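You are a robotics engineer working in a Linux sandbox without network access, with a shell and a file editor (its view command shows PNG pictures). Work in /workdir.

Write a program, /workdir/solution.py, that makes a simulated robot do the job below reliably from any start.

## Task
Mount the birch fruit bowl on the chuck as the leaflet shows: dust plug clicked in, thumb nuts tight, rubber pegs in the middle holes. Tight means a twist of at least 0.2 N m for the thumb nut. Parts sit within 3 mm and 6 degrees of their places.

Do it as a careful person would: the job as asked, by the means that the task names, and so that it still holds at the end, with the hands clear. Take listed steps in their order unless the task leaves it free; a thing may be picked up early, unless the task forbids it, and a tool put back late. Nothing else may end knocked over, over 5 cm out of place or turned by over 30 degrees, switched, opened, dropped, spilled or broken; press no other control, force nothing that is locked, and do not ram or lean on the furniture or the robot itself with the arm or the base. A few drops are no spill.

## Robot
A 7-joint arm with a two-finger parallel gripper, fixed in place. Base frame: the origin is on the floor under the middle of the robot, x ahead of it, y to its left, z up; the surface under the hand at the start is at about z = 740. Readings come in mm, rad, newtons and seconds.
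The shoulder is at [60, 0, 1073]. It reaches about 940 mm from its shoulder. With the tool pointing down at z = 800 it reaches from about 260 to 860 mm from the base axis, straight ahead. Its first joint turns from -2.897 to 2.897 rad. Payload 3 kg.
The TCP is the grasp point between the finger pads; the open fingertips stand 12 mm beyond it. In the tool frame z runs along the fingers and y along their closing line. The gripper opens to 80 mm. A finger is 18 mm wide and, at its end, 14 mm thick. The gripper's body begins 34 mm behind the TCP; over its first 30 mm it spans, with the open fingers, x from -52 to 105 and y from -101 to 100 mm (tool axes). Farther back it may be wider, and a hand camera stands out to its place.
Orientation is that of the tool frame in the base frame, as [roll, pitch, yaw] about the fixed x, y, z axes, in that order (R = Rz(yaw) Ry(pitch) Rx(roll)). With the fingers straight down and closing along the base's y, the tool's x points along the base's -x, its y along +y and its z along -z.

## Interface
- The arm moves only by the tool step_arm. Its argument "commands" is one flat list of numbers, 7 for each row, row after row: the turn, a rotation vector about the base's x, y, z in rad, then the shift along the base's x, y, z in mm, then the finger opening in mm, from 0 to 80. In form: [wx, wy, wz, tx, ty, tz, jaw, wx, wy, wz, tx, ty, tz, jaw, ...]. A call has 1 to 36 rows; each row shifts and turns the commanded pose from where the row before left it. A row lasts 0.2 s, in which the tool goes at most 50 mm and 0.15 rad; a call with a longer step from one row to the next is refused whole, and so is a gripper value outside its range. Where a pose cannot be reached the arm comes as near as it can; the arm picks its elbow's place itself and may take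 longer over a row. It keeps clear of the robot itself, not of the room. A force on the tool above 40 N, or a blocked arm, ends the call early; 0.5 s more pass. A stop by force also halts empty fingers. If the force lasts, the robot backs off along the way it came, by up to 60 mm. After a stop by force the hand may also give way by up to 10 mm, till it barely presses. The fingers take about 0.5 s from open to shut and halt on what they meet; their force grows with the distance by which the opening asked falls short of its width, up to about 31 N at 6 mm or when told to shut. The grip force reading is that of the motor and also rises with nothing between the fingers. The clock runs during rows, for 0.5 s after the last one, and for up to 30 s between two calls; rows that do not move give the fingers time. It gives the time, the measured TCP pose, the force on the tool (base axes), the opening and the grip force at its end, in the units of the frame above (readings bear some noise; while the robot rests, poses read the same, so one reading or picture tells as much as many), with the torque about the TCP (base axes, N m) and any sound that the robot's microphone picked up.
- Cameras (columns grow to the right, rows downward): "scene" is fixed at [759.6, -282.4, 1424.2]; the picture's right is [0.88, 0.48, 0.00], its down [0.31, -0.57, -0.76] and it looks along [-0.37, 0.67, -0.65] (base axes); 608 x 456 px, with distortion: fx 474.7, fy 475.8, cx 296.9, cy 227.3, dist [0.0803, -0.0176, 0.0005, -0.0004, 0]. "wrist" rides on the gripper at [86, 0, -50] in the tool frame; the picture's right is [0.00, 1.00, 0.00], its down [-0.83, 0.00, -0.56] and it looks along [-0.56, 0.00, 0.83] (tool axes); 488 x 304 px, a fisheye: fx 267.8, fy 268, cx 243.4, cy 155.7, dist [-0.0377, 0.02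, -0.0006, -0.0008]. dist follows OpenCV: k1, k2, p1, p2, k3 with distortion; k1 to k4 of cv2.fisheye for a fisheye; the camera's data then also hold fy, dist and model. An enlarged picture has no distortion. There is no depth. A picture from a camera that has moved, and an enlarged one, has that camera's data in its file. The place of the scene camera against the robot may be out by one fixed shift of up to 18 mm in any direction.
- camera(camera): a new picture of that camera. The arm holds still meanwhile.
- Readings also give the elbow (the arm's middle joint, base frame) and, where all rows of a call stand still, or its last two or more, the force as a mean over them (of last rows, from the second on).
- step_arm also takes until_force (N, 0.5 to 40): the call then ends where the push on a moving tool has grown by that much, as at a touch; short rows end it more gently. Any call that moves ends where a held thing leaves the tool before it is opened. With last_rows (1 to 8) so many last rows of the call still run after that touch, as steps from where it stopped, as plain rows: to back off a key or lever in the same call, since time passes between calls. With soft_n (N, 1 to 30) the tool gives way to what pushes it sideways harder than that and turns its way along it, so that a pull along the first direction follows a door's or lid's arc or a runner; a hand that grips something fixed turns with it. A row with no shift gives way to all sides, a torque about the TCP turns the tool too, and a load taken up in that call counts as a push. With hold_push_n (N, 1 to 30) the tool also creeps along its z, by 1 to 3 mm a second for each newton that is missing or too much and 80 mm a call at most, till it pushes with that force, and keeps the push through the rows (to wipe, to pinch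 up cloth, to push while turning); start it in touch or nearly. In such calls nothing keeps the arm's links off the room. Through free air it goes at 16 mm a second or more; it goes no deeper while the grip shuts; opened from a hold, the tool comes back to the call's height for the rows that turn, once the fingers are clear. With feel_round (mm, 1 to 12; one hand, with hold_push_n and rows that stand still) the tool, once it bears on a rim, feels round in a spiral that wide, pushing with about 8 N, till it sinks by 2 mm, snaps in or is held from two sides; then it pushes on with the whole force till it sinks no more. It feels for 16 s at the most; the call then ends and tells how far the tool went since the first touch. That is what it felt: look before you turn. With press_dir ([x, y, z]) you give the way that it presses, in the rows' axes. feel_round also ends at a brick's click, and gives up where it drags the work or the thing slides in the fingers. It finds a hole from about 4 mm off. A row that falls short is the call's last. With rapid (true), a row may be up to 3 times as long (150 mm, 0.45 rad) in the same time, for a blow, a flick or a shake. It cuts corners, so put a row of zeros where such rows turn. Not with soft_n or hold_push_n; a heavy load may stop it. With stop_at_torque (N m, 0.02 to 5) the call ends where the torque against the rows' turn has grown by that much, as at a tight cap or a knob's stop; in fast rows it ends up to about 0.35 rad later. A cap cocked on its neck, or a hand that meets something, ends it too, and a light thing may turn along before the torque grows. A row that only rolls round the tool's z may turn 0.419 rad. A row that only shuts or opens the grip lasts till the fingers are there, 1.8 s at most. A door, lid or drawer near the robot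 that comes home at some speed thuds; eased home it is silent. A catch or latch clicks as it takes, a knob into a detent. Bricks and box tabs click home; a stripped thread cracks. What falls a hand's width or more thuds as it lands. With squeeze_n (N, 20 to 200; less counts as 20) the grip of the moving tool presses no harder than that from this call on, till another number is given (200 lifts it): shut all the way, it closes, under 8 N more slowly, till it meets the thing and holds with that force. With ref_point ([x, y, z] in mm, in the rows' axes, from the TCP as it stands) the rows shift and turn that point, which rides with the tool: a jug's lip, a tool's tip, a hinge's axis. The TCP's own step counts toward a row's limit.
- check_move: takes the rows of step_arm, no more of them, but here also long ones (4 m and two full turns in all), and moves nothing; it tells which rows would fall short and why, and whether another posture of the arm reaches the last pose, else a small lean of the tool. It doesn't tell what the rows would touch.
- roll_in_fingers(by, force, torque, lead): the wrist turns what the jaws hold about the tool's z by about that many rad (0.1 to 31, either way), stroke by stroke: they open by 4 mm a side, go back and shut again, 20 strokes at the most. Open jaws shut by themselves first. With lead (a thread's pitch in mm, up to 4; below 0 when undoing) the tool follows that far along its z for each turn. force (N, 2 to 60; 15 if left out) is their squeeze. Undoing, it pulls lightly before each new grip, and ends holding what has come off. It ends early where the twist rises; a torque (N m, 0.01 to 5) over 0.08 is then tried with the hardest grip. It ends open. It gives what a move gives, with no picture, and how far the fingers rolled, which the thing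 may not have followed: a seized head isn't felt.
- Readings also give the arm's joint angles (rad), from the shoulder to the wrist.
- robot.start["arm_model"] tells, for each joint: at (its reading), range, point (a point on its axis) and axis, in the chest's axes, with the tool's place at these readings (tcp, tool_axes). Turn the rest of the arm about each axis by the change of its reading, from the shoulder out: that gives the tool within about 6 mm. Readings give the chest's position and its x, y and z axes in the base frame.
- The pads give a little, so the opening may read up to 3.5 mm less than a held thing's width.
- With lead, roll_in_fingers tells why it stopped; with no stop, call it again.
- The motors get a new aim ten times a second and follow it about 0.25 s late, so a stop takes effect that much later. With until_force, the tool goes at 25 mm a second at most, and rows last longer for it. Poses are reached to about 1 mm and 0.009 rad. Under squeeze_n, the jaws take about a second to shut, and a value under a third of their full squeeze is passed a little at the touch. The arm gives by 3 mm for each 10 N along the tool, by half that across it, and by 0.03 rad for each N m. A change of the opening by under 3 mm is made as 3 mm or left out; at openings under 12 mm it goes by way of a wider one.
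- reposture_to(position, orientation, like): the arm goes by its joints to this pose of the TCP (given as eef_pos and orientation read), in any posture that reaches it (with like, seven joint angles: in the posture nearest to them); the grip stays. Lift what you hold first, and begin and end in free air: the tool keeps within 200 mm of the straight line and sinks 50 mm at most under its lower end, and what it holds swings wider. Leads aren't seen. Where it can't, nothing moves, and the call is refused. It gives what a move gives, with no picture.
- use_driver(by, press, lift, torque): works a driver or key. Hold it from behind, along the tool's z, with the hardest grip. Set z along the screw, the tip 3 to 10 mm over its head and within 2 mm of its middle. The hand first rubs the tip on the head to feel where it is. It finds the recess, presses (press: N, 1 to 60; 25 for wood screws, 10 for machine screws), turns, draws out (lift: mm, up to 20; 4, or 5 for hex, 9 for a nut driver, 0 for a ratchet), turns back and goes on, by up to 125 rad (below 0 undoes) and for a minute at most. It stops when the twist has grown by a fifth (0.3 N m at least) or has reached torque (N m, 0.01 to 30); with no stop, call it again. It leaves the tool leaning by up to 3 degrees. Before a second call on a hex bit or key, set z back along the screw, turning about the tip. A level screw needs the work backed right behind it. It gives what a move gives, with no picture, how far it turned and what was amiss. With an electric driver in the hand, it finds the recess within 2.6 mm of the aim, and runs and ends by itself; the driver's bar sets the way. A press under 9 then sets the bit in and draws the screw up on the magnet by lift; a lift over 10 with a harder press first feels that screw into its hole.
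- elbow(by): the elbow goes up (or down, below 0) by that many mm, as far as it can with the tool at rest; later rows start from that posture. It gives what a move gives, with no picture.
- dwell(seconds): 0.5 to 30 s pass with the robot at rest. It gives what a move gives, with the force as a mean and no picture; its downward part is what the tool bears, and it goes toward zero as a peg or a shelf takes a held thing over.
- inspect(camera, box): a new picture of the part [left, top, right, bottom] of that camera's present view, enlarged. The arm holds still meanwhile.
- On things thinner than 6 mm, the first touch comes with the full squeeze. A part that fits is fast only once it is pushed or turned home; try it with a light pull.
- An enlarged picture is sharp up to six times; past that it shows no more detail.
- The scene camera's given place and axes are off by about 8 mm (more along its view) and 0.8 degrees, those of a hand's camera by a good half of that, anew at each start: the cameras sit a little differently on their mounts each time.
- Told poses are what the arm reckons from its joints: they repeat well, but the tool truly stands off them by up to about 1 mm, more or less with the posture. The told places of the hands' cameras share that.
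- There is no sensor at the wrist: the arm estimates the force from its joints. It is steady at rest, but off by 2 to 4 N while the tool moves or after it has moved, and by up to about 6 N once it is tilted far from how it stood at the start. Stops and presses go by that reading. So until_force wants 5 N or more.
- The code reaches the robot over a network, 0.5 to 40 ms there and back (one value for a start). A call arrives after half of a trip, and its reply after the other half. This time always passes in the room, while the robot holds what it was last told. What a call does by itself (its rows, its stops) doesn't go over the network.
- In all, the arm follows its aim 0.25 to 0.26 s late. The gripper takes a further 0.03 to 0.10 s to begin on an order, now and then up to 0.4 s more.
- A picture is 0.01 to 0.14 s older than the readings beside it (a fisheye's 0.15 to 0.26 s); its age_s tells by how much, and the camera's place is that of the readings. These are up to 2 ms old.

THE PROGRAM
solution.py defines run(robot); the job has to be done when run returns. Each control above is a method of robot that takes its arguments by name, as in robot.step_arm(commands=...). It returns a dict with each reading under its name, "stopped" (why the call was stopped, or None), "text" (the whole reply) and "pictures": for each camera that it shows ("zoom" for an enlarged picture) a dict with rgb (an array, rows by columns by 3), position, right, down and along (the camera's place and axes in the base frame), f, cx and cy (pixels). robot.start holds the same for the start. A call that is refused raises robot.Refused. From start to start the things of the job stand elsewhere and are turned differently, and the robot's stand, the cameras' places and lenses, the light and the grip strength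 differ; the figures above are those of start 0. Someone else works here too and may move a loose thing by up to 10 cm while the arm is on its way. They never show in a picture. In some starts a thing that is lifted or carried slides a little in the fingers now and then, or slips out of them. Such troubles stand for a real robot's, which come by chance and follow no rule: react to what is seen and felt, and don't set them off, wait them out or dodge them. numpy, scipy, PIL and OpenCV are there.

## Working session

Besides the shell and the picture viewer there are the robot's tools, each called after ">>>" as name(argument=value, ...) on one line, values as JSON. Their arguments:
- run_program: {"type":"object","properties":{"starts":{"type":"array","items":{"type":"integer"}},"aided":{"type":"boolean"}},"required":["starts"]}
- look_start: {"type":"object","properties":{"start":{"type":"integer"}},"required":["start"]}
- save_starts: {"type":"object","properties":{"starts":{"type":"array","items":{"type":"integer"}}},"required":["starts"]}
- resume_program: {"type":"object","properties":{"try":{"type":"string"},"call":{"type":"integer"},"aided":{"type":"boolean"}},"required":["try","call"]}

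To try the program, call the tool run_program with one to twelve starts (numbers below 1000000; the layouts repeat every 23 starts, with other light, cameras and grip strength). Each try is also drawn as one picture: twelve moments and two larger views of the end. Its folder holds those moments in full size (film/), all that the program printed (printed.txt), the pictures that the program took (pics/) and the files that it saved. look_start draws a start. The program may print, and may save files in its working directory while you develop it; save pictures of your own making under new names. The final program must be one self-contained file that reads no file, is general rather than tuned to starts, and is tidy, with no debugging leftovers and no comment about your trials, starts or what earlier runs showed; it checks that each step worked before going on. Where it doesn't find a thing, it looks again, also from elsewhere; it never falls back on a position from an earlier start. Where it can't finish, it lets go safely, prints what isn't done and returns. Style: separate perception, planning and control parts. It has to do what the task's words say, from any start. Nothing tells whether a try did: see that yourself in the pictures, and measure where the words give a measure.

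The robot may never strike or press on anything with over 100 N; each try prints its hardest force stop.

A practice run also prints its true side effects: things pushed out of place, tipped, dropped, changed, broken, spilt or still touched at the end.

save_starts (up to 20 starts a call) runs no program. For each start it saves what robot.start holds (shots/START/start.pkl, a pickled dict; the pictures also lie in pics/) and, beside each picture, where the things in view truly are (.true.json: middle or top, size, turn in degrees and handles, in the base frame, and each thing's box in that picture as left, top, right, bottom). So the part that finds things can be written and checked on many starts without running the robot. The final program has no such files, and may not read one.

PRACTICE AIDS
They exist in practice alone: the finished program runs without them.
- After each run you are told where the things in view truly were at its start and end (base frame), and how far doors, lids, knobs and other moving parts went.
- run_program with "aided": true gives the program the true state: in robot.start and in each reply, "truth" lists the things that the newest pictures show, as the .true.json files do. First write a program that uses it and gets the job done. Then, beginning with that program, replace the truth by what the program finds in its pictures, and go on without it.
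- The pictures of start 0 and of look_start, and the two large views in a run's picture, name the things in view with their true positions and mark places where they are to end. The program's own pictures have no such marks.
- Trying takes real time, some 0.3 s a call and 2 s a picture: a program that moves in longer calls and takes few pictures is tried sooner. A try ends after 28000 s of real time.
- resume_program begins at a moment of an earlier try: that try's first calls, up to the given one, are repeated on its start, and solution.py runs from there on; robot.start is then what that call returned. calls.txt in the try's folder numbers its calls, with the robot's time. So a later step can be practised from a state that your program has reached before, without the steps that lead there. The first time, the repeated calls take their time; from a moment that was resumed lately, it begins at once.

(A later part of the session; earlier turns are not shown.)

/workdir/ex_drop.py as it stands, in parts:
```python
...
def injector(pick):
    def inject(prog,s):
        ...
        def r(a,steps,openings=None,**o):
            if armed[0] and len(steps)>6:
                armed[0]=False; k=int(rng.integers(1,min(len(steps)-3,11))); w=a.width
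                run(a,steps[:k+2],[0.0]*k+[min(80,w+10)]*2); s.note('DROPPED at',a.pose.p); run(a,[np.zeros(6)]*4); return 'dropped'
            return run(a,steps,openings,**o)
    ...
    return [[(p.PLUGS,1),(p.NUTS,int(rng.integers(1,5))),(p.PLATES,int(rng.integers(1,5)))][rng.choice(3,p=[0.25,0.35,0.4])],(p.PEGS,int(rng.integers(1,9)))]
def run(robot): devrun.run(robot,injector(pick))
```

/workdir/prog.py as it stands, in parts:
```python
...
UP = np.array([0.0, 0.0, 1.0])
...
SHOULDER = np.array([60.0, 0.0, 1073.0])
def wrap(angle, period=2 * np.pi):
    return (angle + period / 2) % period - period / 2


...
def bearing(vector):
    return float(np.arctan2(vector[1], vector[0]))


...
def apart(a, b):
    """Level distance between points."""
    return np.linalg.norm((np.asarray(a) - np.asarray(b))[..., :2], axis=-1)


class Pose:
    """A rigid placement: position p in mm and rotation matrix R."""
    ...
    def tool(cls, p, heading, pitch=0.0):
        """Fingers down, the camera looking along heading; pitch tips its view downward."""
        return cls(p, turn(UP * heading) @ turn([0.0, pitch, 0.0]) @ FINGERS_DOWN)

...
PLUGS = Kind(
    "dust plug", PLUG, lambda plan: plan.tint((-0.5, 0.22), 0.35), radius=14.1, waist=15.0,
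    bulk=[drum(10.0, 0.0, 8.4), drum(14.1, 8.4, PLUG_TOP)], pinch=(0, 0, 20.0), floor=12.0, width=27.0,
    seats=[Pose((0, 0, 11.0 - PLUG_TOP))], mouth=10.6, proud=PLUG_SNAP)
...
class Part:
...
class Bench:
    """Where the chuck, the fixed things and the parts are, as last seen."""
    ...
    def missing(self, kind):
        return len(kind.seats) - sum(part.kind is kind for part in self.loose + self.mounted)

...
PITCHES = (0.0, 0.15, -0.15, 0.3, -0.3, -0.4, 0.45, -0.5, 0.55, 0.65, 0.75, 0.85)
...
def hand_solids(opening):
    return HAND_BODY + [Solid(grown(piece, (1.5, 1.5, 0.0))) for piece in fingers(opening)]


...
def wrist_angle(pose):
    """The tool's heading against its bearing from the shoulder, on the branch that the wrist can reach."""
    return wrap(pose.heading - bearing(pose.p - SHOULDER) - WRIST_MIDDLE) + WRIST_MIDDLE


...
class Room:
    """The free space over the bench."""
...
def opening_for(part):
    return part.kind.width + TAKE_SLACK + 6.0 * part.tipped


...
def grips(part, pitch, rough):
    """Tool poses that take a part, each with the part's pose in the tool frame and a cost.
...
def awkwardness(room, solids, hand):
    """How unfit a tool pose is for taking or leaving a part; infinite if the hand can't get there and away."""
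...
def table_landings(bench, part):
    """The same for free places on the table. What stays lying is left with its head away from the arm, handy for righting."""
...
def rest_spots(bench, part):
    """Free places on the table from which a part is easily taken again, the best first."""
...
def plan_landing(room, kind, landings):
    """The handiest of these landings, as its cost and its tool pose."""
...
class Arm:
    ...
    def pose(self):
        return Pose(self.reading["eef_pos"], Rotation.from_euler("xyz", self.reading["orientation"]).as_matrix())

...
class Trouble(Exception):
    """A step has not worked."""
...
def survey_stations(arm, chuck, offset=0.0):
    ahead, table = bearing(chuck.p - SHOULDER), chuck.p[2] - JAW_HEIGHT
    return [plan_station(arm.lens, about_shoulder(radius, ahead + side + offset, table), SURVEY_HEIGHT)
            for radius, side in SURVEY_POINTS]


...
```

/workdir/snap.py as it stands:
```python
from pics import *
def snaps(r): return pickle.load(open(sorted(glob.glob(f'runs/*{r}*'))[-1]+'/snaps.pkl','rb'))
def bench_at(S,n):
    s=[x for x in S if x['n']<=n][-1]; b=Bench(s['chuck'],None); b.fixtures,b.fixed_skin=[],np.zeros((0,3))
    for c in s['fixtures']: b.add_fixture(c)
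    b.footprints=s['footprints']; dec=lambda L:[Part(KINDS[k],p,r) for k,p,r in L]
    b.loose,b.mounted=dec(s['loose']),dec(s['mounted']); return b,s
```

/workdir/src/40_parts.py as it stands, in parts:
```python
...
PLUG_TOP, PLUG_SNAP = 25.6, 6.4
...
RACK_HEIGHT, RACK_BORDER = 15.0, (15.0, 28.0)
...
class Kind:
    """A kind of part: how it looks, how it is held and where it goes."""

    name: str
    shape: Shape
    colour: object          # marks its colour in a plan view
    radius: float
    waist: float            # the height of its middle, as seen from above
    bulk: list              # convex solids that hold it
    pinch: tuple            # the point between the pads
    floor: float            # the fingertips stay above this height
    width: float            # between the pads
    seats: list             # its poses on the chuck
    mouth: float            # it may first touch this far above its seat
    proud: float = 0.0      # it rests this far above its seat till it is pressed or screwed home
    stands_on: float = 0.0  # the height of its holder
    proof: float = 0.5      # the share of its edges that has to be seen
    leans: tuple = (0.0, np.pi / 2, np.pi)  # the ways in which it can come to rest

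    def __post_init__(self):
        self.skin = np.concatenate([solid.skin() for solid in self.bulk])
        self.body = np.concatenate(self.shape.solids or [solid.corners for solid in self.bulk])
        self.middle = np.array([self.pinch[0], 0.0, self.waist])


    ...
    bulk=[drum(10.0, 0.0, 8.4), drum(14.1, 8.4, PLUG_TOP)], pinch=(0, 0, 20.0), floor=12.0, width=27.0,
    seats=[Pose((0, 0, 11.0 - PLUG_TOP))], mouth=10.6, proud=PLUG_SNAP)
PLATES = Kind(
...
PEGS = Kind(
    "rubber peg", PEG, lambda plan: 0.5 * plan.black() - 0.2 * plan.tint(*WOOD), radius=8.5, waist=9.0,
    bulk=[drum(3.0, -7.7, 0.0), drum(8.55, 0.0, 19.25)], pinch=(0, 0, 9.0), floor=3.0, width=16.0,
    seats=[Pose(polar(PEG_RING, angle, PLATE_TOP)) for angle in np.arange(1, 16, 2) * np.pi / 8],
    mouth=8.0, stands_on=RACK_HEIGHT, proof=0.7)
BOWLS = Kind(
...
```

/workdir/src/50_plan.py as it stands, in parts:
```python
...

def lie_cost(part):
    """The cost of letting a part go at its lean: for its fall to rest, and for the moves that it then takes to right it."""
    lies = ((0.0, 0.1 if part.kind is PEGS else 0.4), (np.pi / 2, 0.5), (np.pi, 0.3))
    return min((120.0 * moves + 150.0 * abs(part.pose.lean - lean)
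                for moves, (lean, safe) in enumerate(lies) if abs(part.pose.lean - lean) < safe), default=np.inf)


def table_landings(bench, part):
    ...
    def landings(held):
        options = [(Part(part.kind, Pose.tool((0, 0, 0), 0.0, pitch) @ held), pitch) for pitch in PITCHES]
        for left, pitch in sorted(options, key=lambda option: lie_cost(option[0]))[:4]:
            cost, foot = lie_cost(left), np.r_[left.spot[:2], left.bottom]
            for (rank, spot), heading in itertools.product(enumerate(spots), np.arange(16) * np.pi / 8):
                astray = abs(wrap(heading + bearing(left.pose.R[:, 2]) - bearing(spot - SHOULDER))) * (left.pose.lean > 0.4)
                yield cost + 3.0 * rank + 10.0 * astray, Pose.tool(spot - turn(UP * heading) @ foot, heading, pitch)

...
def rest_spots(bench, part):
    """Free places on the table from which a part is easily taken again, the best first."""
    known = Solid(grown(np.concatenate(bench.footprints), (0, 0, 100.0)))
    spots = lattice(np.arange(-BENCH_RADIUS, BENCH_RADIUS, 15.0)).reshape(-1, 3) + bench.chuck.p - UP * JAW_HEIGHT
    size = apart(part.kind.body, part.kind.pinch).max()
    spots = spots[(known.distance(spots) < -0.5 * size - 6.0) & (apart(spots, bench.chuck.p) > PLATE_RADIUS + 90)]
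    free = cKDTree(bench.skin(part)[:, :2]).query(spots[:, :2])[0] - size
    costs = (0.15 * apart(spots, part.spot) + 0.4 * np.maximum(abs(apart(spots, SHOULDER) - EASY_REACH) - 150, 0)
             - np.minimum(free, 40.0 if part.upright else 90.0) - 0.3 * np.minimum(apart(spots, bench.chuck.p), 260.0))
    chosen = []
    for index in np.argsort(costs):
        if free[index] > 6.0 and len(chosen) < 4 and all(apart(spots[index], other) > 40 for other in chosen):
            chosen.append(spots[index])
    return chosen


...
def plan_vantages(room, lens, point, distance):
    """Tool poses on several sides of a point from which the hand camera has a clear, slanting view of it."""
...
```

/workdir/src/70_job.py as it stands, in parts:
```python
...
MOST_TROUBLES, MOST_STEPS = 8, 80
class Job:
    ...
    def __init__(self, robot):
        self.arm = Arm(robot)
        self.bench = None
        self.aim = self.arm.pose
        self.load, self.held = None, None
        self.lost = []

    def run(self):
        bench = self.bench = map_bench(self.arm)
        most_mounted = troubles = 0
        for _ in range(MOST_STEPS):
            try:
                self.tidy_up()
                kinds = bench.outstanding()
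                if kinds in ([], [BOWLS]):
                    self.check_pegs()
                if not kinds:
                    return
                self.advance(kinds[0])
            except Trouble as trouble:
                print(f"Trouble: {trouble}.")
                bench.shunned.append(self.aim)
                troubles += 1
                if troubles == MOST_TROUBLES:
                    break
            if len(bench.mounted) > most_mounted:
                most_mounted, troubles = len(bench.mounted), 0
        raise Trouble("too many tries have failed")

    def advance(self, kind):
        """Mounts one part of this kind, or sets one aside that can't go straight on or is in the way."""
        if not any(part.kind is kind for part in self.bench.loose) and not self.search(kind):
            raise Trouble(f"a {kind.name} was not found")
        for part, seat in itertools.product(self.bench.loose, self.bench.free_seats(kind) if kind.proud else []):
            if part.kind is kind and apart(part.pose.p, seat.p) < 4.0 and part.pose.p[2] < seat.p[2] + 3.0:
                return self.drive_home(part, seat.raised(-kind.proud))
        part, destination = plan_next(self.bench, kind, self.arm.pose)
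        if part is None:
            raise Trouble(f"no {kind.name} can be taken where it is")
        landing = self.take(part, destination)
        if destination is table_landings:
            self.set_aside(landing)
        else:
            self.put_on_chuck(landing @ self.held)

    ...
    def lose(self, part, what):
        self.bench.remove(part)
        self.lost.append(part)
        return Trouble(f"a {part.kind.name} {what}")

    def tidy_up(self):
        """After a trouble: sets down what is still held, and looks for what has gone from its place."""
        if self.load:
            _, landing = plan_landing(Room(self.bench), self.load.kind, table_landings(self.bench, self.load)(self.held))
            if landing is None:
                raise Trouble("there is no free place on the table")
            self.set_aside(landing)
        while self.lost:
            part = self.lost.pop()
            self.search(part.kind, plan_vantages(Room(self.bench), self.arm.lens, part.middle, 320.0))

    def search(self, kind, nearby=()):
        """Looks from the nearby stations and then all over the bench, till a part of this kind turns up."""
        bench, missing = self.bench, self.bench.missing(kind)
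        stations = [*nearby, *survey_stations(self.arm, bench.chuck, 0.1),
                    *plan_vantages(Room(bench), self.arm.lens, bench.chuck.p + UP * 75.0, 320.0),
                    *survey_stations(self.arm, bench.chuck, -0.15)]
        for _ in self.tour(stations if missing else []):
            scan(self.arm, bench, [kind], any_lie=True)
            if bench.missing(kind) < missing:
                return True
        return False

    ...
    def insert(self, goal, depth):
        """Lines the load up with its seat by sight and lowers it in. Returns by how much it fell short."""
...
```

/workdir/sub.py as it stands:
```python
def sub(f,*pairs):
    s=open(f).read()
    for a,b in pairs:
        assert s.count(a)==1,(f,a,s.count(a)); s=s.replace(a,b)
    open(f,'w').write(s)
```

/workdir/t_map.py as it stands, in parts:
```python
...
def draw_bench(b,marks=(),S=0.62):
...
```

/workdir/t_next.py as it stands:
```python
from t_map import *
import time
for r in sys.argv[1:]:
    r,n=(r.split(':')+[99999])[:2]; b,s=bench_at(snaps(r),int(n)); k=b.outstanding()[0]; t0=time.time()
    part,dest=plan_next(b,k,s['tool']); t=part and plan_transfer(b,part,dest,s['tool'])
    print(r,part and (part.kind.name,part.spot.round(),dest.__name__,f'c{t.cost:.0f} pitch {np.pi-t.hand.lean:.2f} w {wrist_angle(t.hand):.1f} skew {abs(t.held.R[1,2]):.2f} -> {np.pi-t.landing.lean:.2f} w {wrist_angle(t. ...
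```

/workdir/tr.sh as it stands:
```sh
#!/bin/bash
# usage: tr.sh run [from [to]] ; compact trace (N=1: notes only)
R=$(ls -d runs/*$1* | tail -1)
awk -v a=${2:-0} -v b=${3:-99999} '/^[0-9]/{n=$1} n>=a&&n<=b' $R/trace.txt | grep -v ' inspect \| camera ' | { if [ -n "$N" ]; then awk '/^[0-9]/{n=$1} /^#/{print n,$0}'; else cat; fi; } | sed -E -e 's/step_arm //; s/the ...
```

```bash
cd /workdir; N=1 W=120 ./tr.sh 040_start95 100 190 | grep -v "CHUCK\|PLACED\|INSERT\|HELD\|NEXT" | head -22; echo; N=1 W=120 ./tr.sh 040_start115 180 300 | grep -v "CHUCK\|PLACED\|INSERT\|HELD\|plate" | head -32
```

```text
100 # SIGHT dust plug True [340.7 259.06 759.45] 0.0 1.00/1.00x1
100 # PLAN c3 pitch 0.00 w 0.0 -> 0.00 w -0.1 lean 0.00 out 0 to [425. 452. 839.]
106 # DROPPED at [411.8 423.1 897.2]
107 # PRINT Trouble: a dust plug slipped out of the fingers.
109 # SIGHT dust plug True [378.62 256.64 751.52] 1.64 0.76/0.88x15
113 # SIGHT dust plug True [377.54 257.56 753.51] 1.6 0.94/0.84x1
113 # PLAN c142 pitch 0.00 w -0.6 -> 0.00 w -0.1 lean 1.60 out 0 to [450. 193. 759.]
121 # LOWER short 4.1
123 # SIGHT dust plug True [449.69 193.2 753.75] 1.6 0.95/1.00x1
126 # SIGHT dust plug True [449.73 193.05 753.6 ] 1.6 0.95/1.00x1
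126 # PLAN c128 pitch 0.00 w -0.1 -> 0.00 w -0.1 lean 1.60 out 0 to [450. 193. 759.]
134 # LOWER short 2.1
136 # SIGHT dust plug True [449.98 192.01 753.62] 1.59 0.95/1.00x1
139 # SIGHT dust plug True [450.13 191.85 753.64] 1.6 0.96/1.00x1
139 # PLAN c128 pitch 0.00 w -0.1 -> 0.00 w -0.1 lean 1.60 out 0 to [450. 193. 759.]
147 # LOWER short 2.9
149 # SIGHT dust plug True [448.56 195. 753.35] 1.59 0.95/1.00x1
152 # SIGHT dust plug True [448.59 195.02 753.49] 1.6 0.96/1.00x1
152 # PLAN c128 pitch 0.00 w -0.1 -> 0.00 w -0.1 lean 1.60 out 0 to [450. 193. 759.]
160 # LOWER short 2.7
162 # SIGHT dust plug True [449.01 193.54 753.46] 1.59 0.96/1.00x1
165 # SIGHT dust plug True [449.14 193.83 753.77] 1.6 0.95/1.00x1

182 # NEXT thumb nut [464. 238. 760.] 0.0 
185 # SIGHT thumb nut True [463.88 237.61 760.05] 0.0 0.95/1.00x1
185 # PLAN c1 pitch 0.00 w 0.8 -> 0.00 w 0.2 lean 0.00 out 0 to [424. 490. 862.]
191 # PRINT Trouble: a thumb nut slipped out of the fingers.
193 # SIGHT thumb nut True [509.69 207.71 744.24] 3.14 0.88/0.97x15
193 # NEXT thumb nut [404. 209. 760.] 0.0 
197 # SIGHT thumb nut True [404.84 210.03 759.92] 0.0 0.96/1.00x1
197 # PLAN c2 pitch 0.00 w 0.2 -> 0.00 w 0.6 lean 0.00 out 0 to [424. 490. 862.]
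203 # DROPPED at [421.3 457.8 905.4]
204 # PRINT Trouble: a thumb nut slipped out of the fingers.
267 # NEXT thumb nut [510. 208. 744.] 3.14 aside
272 # SIGHT thumb nut True [509.26 207.4 744.53] 3.14 0.99/0.66x1
272 # PLAN c243 pitch 0.40 w 1.1 -> 0.75 w -1.3 lean 1.99 out 0 to [411. 215. 760.]
281 # LOWER short 2.2
283 # SIGHT thumb nut False [403.86 222.94 752.43] 2.0 0.39/1.00x15
283 # PRINT Trouble: a thumb nut did not stay where it was set down.
286 # SIGHT thumb nut True [414.72 215.26 752.79] 1.22 0.90/1.00x15
286 # NEXT thumb nut [415. 215. 753.] 1.22 aside
292 # SIGHT thumb nut True [414.1 213.86 754.26] 1.16 0.88/1.00x15
292 # PLAN c54 pitch 0.30 w -1.5 -> 0.85 w -1.0 lean 0.01 out 0 to [408. 221. 765.]
```

```bash
cd /workdir && cat > t_r.py <<'E'
from t_map import *
b,s=bench_at(snaps('040_start95'),140); part=[p for p in b.loose if p.kind is PLUGS][0]
room=Room(b,part); L=table_landings(b,part); print(part.spot,apart(part.spot,SHOULDER),rest_spots(b,part))
for pitch in PITCHES:
    for hand,held,c in grips(part,pitch,False):
        a=awkwardness(room,hand_solids(opening_for(part)),hand)
        if a<np.inf:
            o=[(round(Part(PLUGS,Pose.tool((0,0,0),0,p)@held).pose.lean,2),p) for p in PITCHES]
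            print(pitch,f'w {wrist_angle(hand):.1f} awk {a:.0f}',min(o),round(plan_landing(room,PLUGS,L(held))[0]))
cv2.imwrite('tmp/m.png',draw_bench(b,rest_spots(b,part)))
E
python3 t_r.py
```

```text
[449.98 192.01 753.62] 434.6856904232004 [array([449.7 , 192.27, 739.09]), array([404.7 , 192.27, 739.09]), array([494.7 , 192.27, 739.09]), array([464.7 , 237.27, 739.09])]
0.0 w -0.1 awk 2 (1.09, -0.5) 126
0.0 w 3.1 awk 12 (0.74, 0.85) 132
0.15 w -0.1 awk 0 (0.94, -0.5) 124
0.15 w 3.1 awk 8 (0.89, 0.85) 132
-0.15 w -0.1 awk 5 (1.24, -0.5) 129
0.3 w -0.1 awk 4 (0.79, -0.5) 129
0.3 w 3.1 awk 24 (1.04, 0.85) 142
-0.3 w -0.1 awk 9 (1.39, -0.5) 133
-0.4 w -0.1 awk 21 (1.49, -0.5) 145
0.45 w -0.1 awk 10 (0.64, -0.5) 134
0.45 w 3.1 awk 20 (1.19, 0.85) 144
0.55 w -0.1 awk 14 (0.54, -0.5) 138
0.55 w 3.1 awk 25 (1.29, 0.85) 148
0.65 w 3.1 awk 31 (1.39, 0.85) 152
0.75 w 3.1 awk 37 (1.49, 0.85) 156
```

```bash
cd /workdir && cat > tmp/e1.py <<'E'
import sys,re; sys.path.insert(0,'/workdir')
from sub import sub
sub('src/40_parts.py',
('''    proof: float = 0.5 ''','''    steady: float = 0.4     # let go at a lean up to this, it falls back on its foot
    proof: float = 0.5 '''),
("mouth=10.6, proud=PLUG_SNAP)","mouth=10.6, proud=PLUG_SNAP, steady=0.48)"),
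("stands_on=RACK_HEIGHT, proof=0.7)","stands_on=RACK_HEIGHT, steady=0.1, proof=0.7)"))
sub('src/50_plan.py',
('''def lie_cost(part):
''','''def lie_cost(part):
'''),
("((0.0, 0.1 if part.kind is PEGS else 0.4), ","((0.0, part.kind.steady), "),
("    return min((120.0 * moves + 150.0","    return min(((120.0 + 30.0 * part.rests) * moves + 150.0"),
("Part(part.kind, Pose.tool((0, 0, 0), 0.0, pitch) @ held), pitch)","Part(part.kind, Pose.tool((0, 0, 0), 0.0, pitch) @ held, part.rests), pitch)"),
('''    chosen = []
    for index in np.argsort(costs):
        if free[index] > 6.0 and len(chosen) < 4 and all(apart(spots[index], other) > 40 for other in chosen):
            chosen.append(spots[index])
    return chosen
''','''    spots = [spots[index] for index in np.argsort(costs) if free[index] > 6.0]
    room, solids, chosen = Room(bench, part), hand_solids(opening_for(part)), []

    def allows_righting(spot):
        return awkwardness(room, solids, Pose.tool(spot + UP * 21.0, bearing(spot - SHOULDER), 0.75)) < 30.0

    for spot in itertools.chain([] if part.upright else filter(allows_righting, spots), spots):
        if all(apart(spot, other) > 40 for other in chosen):
            chosen.append(spot)
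            if len(chosen) == 4:
                break
    return chosen
'''))
sub('src/70_job.py',
('''        self.lost = []

''','''        self.lost = []
        self.troubles = 0   # since the last part went on

'''),
("        most_mounted = troubles = 0\n","        most_mounted = 0\n"),
('''                troubles += 1
                if troubles == MOST_TROUBLES:
''','''                self.troubles += 1
                if self.troubles == MOST_TROUBLES:
'''),
("                most_mounted, troubles = len(bench.mounted), 0","                most_mounted, self.troubles = len(bench.mounted), 0"),
('''            raise Trouble(f"no {kind.name} can be taken where it is")
''','''            stuck = [part for part in self.bench.loose if part.kind is kind]
            raise self.lose(stuck[self.troubles % len(stuck)], "can't be taken where it seems to lie")
'''),
('''            self.search(part.kind, plan_vantages(Room(self.bench), self.arm.lens, part.middle, 320.0))
''','''            vantages = collections.deque(plan_vantages(Room(self.bench), self.arm.lens, part.middle, 320.0))
            vantages.rotate(1 - self.troubles)
            self.search(part.kind, vantages)
'''),
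('''        bench, missing = self.bench, self.bench.missing(kind)
        stations = [*nearby, *survey_stations(self.arm, bench.chuck, 0.1),
''','''        bench, missing, offset = self.bench, self.bench.missing(kind), wrap(0.1 * self.troubles, 0.45)
        stations = [*nearby, *survey_stations(self.arm, bench.chuck, offset),
'''),
("                    *survey_stations(self.arm, bench.chuck, -0.15)]","                    *survey_stations(self.arm, bench.chuck, -0.1 - offset)]"))
E
python3 tmp/e1.py && ./build.sh && python3 t_r.py | head -1 && python3 t_next.py 040_start95:140 && N=1 W=130 ./tr.sh 040_start102 165 176; ./tr.sh 040_start102 170 174 | grep check_move; ./sm.sh 040 | cut -c1-330
```

```text
[449.98 192.01 753.62] 434.6856904232004 [array([434.7 , 177.27, 739.09]), array([209.7 , 507.27, 739.09]), array([464.7 , 207.27, 739.09]), array([479.7 , 162.27, 739.09])]
040_start95 ('dust plug', array([450., 192., 754.]), 'table_landings', 'c188 pitch 0.00 w -0.1 skew 0.00 -> 0.00 w -0.0 lean 1.59') 20s
169 # LOWER short 3.1
171 # SIGHT thumb nut True [ 469.11 -383.71 759.84] 0.01 0.94/1.00x1
171 # NEXT jaw plate [599. 67. 756.] 0.0 
173 # PRINT Trouble: a joint of the arm would come to its end on the way.
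173 # NEXT jaw plate [599. 67. 756.] 0.0 
173 check_move 23r would fall short: row 9,10,11 (row 9: joint 1,7 at its end (1 is at the shoulder); short by 38.0 mm and 0.017 rad; another posture of the arm reaches the last pose)
174 check_move 17r every row is in reach
100 [' [00000] '] aside 2 false 51 0.43 true 0.8 held 0.75 plug:. plate:..9>1 9>1 nut:8>-1 7>-0 .. peg:6>-0 ...8>-0 ... bowl:.
102 [' [00000] '] aside 3 false 51 0.4 true 0.76 held 0.59 plug:2>-3 plate:.9>2 8>-0 23>1 nut:7>-0 7>-1 9>1 . peg:7>-0 .7>-1 8>0 .7>1 ... bowl:. thumb nut 0.59/0.66x47 [-0.63 0.14 2.79] [ -1. -14. -0.]
103 [' [00000] '] aside 4 false 44 0.4 true 0.8 held 0.72 plug:. plate:8>0 9>0 22>0 23>13 8>0 nut:..8>-0 7>-2 peg:.6>-0 6>-0 .6>0 7>-1 7>-0 7>-0 bowl:9>9 . thumb nut 0.97/0.67x2 [-0.56 0.29 2.83] [ -0. -12.  0.]
115 [' [00000] '] aside 3 false 33 0.39 true 0.77 held 0.82 plug:. plate:9>1 21>-0 21>0 10>1 nut:...
122 [' [00000] '] aside 2 false 52 0.4 true 0.82 held 0.8 plug:. plate:9>1 8>-0 8>-0 . nut:7>-1 7>-1 .. peg:.......10>2 bowl:.
t95 [' [00000] '] aside 79 false 37 0.37 true 0.76 held 0  # TRUTH dust plug [443.0, 189.0, 754.0] 90
t96 [' [00000] '] aside 3 false 22 0.31 true 0.78 held 0.81 plug:. plate:8>0 9>1 8>0 22>1 nut:.... peg:.....7>-0 8>1 6>-0 bowl:.
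t98 [' [00000] '] aside 3 false 11 0.62 true 0.65 held 0.82 plug:. plate:9>1 8>0 .8>0 nut:7>-1 ... peg:.6>0 .6>-0 7>1 .... bowl:.
```

```bash
cd /workdir && cat src/45_find.py; awk 'length>130' prog.py | wc -l; awk 'length>120' prog.py | wc -l; python3 -m pyflakes prog.py 2>&1 | head
```

```text
# ============================================================================
# Perception: finding things
# ============================================================================

WORK_RADIUS = 1000.0        # about the shoulder
BENCH_RADIUS = 620.0        # about the chuck


class PlanView:
    """A picture redrawn as if seen from straight above, true for things at one height."""

    def __init__(self, view, height, scale, blockers=(), about=SHOULDER, radius=WORK_RADIUS):
        def shows(points):
            steep = unit(view.camera.p - points)[..., 2] > 0.4
            return view.sees(view.project(points)) & steep & (apart(points, about) < radius)

        coarse = lattice(np.arange(-radius, radius, 20.0)) + [about[0], about[1], height]
        shown = coarse[shows(coarse)] if shows(coarse).any() else coarse[0, :1]
        self.origin, self.scale = shown.min(axis=0) - [20.0, 20.0, 0.0], scale
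        points = self.origin + lattice(*(np.arange(0.0, span + 40.0, scale) for span in np.ptp(shown, axis=0)[:2]))
        pixels = view.project(points)
        self.valid = shows(points) & (view.sample(view.unblocked(blockers), pixels) > 0.99)
        self.rgb = view.sample(view.rgb, pixels)

    def tint(self, hues, least_saturation):
        """Where the colour is warm; a hue of 0 is red and of 1 yellow."""
        red, green, blue = np.moveaxis(self.rgb, -1, 0)
        hue = (green - blue) / np.maximum(red - blue, 1.0)
        return 1.0 * ((red - blue > least_saturation * red + 5) & (hue > hues[0]) & (hue < hues[1]))

    def black(self):
        shade = self.shade()
        return (shade < np.nan_to_num(self.mean_over(shade, np.ones((41, 41)))) - 0.45) * (1 - self.tint((-1, 2), 0.4))

    def shade(self):
        return np.log(self.rgb.mean(axis=-1) + 12)

    def mean_over(self, image, stencil):
        """The image's mean under the stencil, wherever at least a third of that is in view; else NaN."""
        stencil = np.float32(stencil) / stencil.sum()
        total, share = (cv2.filter2D(np.float32(layer), -1, stencil, borderType=cv2.BORDER_CONSTANT)
                        for layer in (image * self.valid, self.valid))
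        return np.where(share > 0.33, total / np.maximum(share, 0.33), np.nan)

    def contrast(self, image, inside, outside):
        return np.nan_to_num(self.mean_over(image, inside) - self.mean_over(image, outside))

    def stencil_points(self, radius):
        count = np.ceil(radius / self.scale)
        return lattice(np.arange(-count, count + 1) * self.scale)

    def peaks(self, scores, least, spacing, count):
        """The highest peaks in a stack of score maps, each as (place, index of its map)."""
        best, which = np.max(scores, axis=0), np.argmax(scores, axis=0)
        found = []
        while len(found) < count and best.max() > least:
            row, column = np.unravel_index(best.argmax(), best.shape)
            found.append((self.origin + [column * self.scale, row * self.scale, 0.0], which[row, column]))
            cv2.circle(best, (int(column), int(row)), int(spacing / self.scale), 0.0, -1)
        return found


def find_chuck(view, height, **region):
    """Fits of the chuck at the places that show a dark cross of its size, the best first."""
    plan = PlanView(view, height, 3.0, **region)
    grid, shade = plan.stencil_points(100.0), plan.shade()
    yaws, scores = np.radians(np.arange(0, 90, 5)), []
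    for yaw in yaws:
        arms = []
        for angle in QUARTERS:
            along, across, _ = np.moveaxis(grid @ turn(UP * (yaw + angle)), -1, 0)
            span = (along > 28) & (along < 86)
            arms.append(plan.contrast(shade, span & (abs(abs(across) - 20) < 7), span & (abs(across) < 11)))
        scores.append(np.clip(arms, -0.3, 0.6).mean(axis=0) + np.clip(np.min(arms, axis=0), -0.3, 0.3))
    fits = [fit_shape(view, CHUCK, Pose.level(place, yaws[index]), [8, 8, 8, 0, 0, 0.1], 6.0)
            for place, index in plan.peaks(scores, 0.15, 40.0, 5)]
    return sorted((fit for fit in fits if fit.shown > 0.6), key=lambda fit: -fit.support)


def calibrate(views, chuck):
    """The hand camera's error of mounting and the chuck's pose that best explain views from several sides."""
    edges = []
    for view in views:
        for fit in find_chuck(view, chuck.p[2], about=chuck.p, radius=150.0)[:1]:
            guess = Pose.level(fit.pose.p, chuck.yaw + wrap(fit.pose.yaw - chuck.yaw, np.pi / 2))
            fit = fit_shape(view, CHUCK, guess, [5, 5, 5, 0.015, 0.015, 0.02], 2.0)
            if fit.support > 0.6:
                edges.append(Edges(view, CHUCK, fit.pose, 0.8))
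    if len(edges) < 5:
        return None

    def unpack(x):
        return Pose(x[:3], turn(x[3:6])), chuck.moved(x[6:9], UP * x[9])

    def misfit(x):
        mount, pose = unpack(x)
        return np.concatenate([found.misfit(pose, found.view.placed(found.view.camera @ mount)) for found in edges])

    x = None
    for tolerance in (15.0, 3.0, 0.8):
        x = robust_solve(misfit, [5, 5, 5, 0.015, 0.015, 0.015, 20, 20, 20, 0.1], tolerance, x)
    return unpack(x) if np.median(np.abs(misfit(x))) < 0.8 else None


def plate_guesses(view, kind, height, blockers, **region):
    """Poses at which the picture shows a light sector of a plate's size."""
    plan = PlanView(view, height + kind.waist, 3.0, blockers, **region)
    grid, shade = plan.stencil_points(108.0), plan.shade()
    yaws, scores = np.radians(np.arange(0, 360, 10)), []
    for yaw in yaws:
        x, y, _ = np.moveaxis(grid @ turn(UP * yaw) + LUG, -1, 0)
        depths = np.array([(x - y) / np.sqrt(2) - 1, (x + y) / np.sqrt(2) - 1, PLATE_RADIUS - np.hypot(x, y)])
        sides = []
        for side in range(3):
            beside = (np.delete(depths, side, axis=0).min(axis=0) > 8) & (np.hypot(x, y) > 25)
            sides.append(plan.contrast(shade, beside & (abs(depths[side] - 7) < 5), beside & (abs(depths[side] + 7) < 5)))
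        scores.append(np.tanh(np.array(sides) / 0.3).mean(axis=0))
    return [Pose.level(place, yaws[index]) @ Pose(-kind.middle)
            for place, index in plan.peaks(scores, 0.25, 40.0, 6)]


def round_guesses(view, kind, height, blockers, **region):
    """Poses at which the picture shows a patch of the kind's colour and size."""
    plan = PlanView(view, height + kind.waist, max(1.5, kind.radius / 25), blockers, **region)
    distance = np.linalg.norm(plan.stencil_points(1.8 * kind.radius), axis=-1) / kind.radius
    score = plan.contrast(kind.colour(plan), distance < 0.9, (distance > 1.2) & (distance < 1.8))
    return [Pose(place - UP * kind.waist) for place, _ in plan.peaks([score], 0.35, 2 * kind.radius, len(kind.seats) + 4)]


def triangulate(first, second):
    """The points in space of the features that two undistorted pictures share."""
    sift, rays, descriptors = cv2.SIFT_create(), [], []
    for view in (first, second):
        grey = np.uint8(view.rgb.mean(axis=-1))
        keys, described = sift.detectAndCompute(grey, np.uint8(view.unblocked()))
        if len(keys) < 2:
            return np.zeros((0, 3))
        flat = (np.array([key.pt for key in keys]) - view.centre) / view.focal
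        rays.append(unit(np.column_stack([flat, np.ones(len(flat))])) @ view.camera.R.T)
        descriptors.append(described)
    points = []
    for best, rival in cv2.BFMatcher().knnMatch(*descriptors, k=2):
        lines = np.column_stack([rays[0][best.queryIdx], -rays[1][best.trainIdx]])
        baseline = second.camera.p - first.camera.p
        depths = np.linalg.lstsq(lines, baseline, rcond=None)[0]
        if best.distance < 0.85 * rival.distance and np.linalg.norm(lines @ depths - baseline) < 4.0:
            points.append(first.camera.p + depths[0] * lines[:, 0])
    return np.reshape(points, (-1, 3))


def find_leaflet(views, table):
    """The corners of the printed board that leans behind the chuck, or None."""
    points = np.vstack([triangulate(*pair) for pair in itertools.combinations(views, 2)])
    points = points[(points[:, 2] > table + 15) & (apart(points, SHOULDER) < 1300)]
    if len(points) < 20:
        return None
    trios = points[np.random.default_rng(0).integers(len(points), size=(600, 3))]
    normals = unit(np.cross(trios[:, 1] - trios[:, 0], trios[:, 2] - trios[:, 0]))
    on_plane = np.abs(np.einsum("tk,tpk->tp", normals, points - trios[:, :1])) < 4.0
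    on_plane[(np.abs(normals[:, 2]) > 0.85) | (np.linalg.norm(normals, axis=1) < 0.5)] = False
    points = points[on_plane[on_plane.sum(axis=1).argmax()]]
    if len(points) < 20:
        return None
    middle = points.mean(axis=0)
    normal = np.linalg.svd(points - middle, full_matrices=False)[2][2]
    across = unit(np.cross(UP, normal))
    slope = np.cross(normal, across)
    sides = np.percentile((points - middle) @ across, [1, 99]) + [-LEAFLET_BORDER, LEAFLET_BORDER]
    foot = (table - middle[2]) / slope[2]
    return middle + box(sides, (foot, foot + LEAFLET_HEIGHT), (0.0,))[:, :2] @ [across, slope]

2
27
python3.13: No module named pyflakes
```

```bash
cd /workdir && python3 - <<'E'
import sys; sys.path.insert(0,'/workdir')
from sub import sub
sub('ex_drop.py',("k=int(rng.integers(1,min(len(steps)-3,11)))","k=int(rng.integers(2,5)) if abs(a.width-27)<2 else int(rng.integers(5,max(6,len(steps)-4)))"),
("def run(robot): devrun.run(robot,injector(pick))","""def short(prog,s):
    injector(lambda p,rng:[(p.PLUGS,1),(p.PLATES,int(rng.integers(1,5)))])(prog,s)
    out=prog.Bench.outstanding; prog.Bench.outstanding=lambda b:[k for k in out(b) if k in (prog.PLUGS,prog.PLATES)]
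def run(robot): devrun.run(robot,short)"""))
E
cat solution.py
```

```text
import sys; sys.path.insert(0,"/workdir")
from ex_drop import run
```

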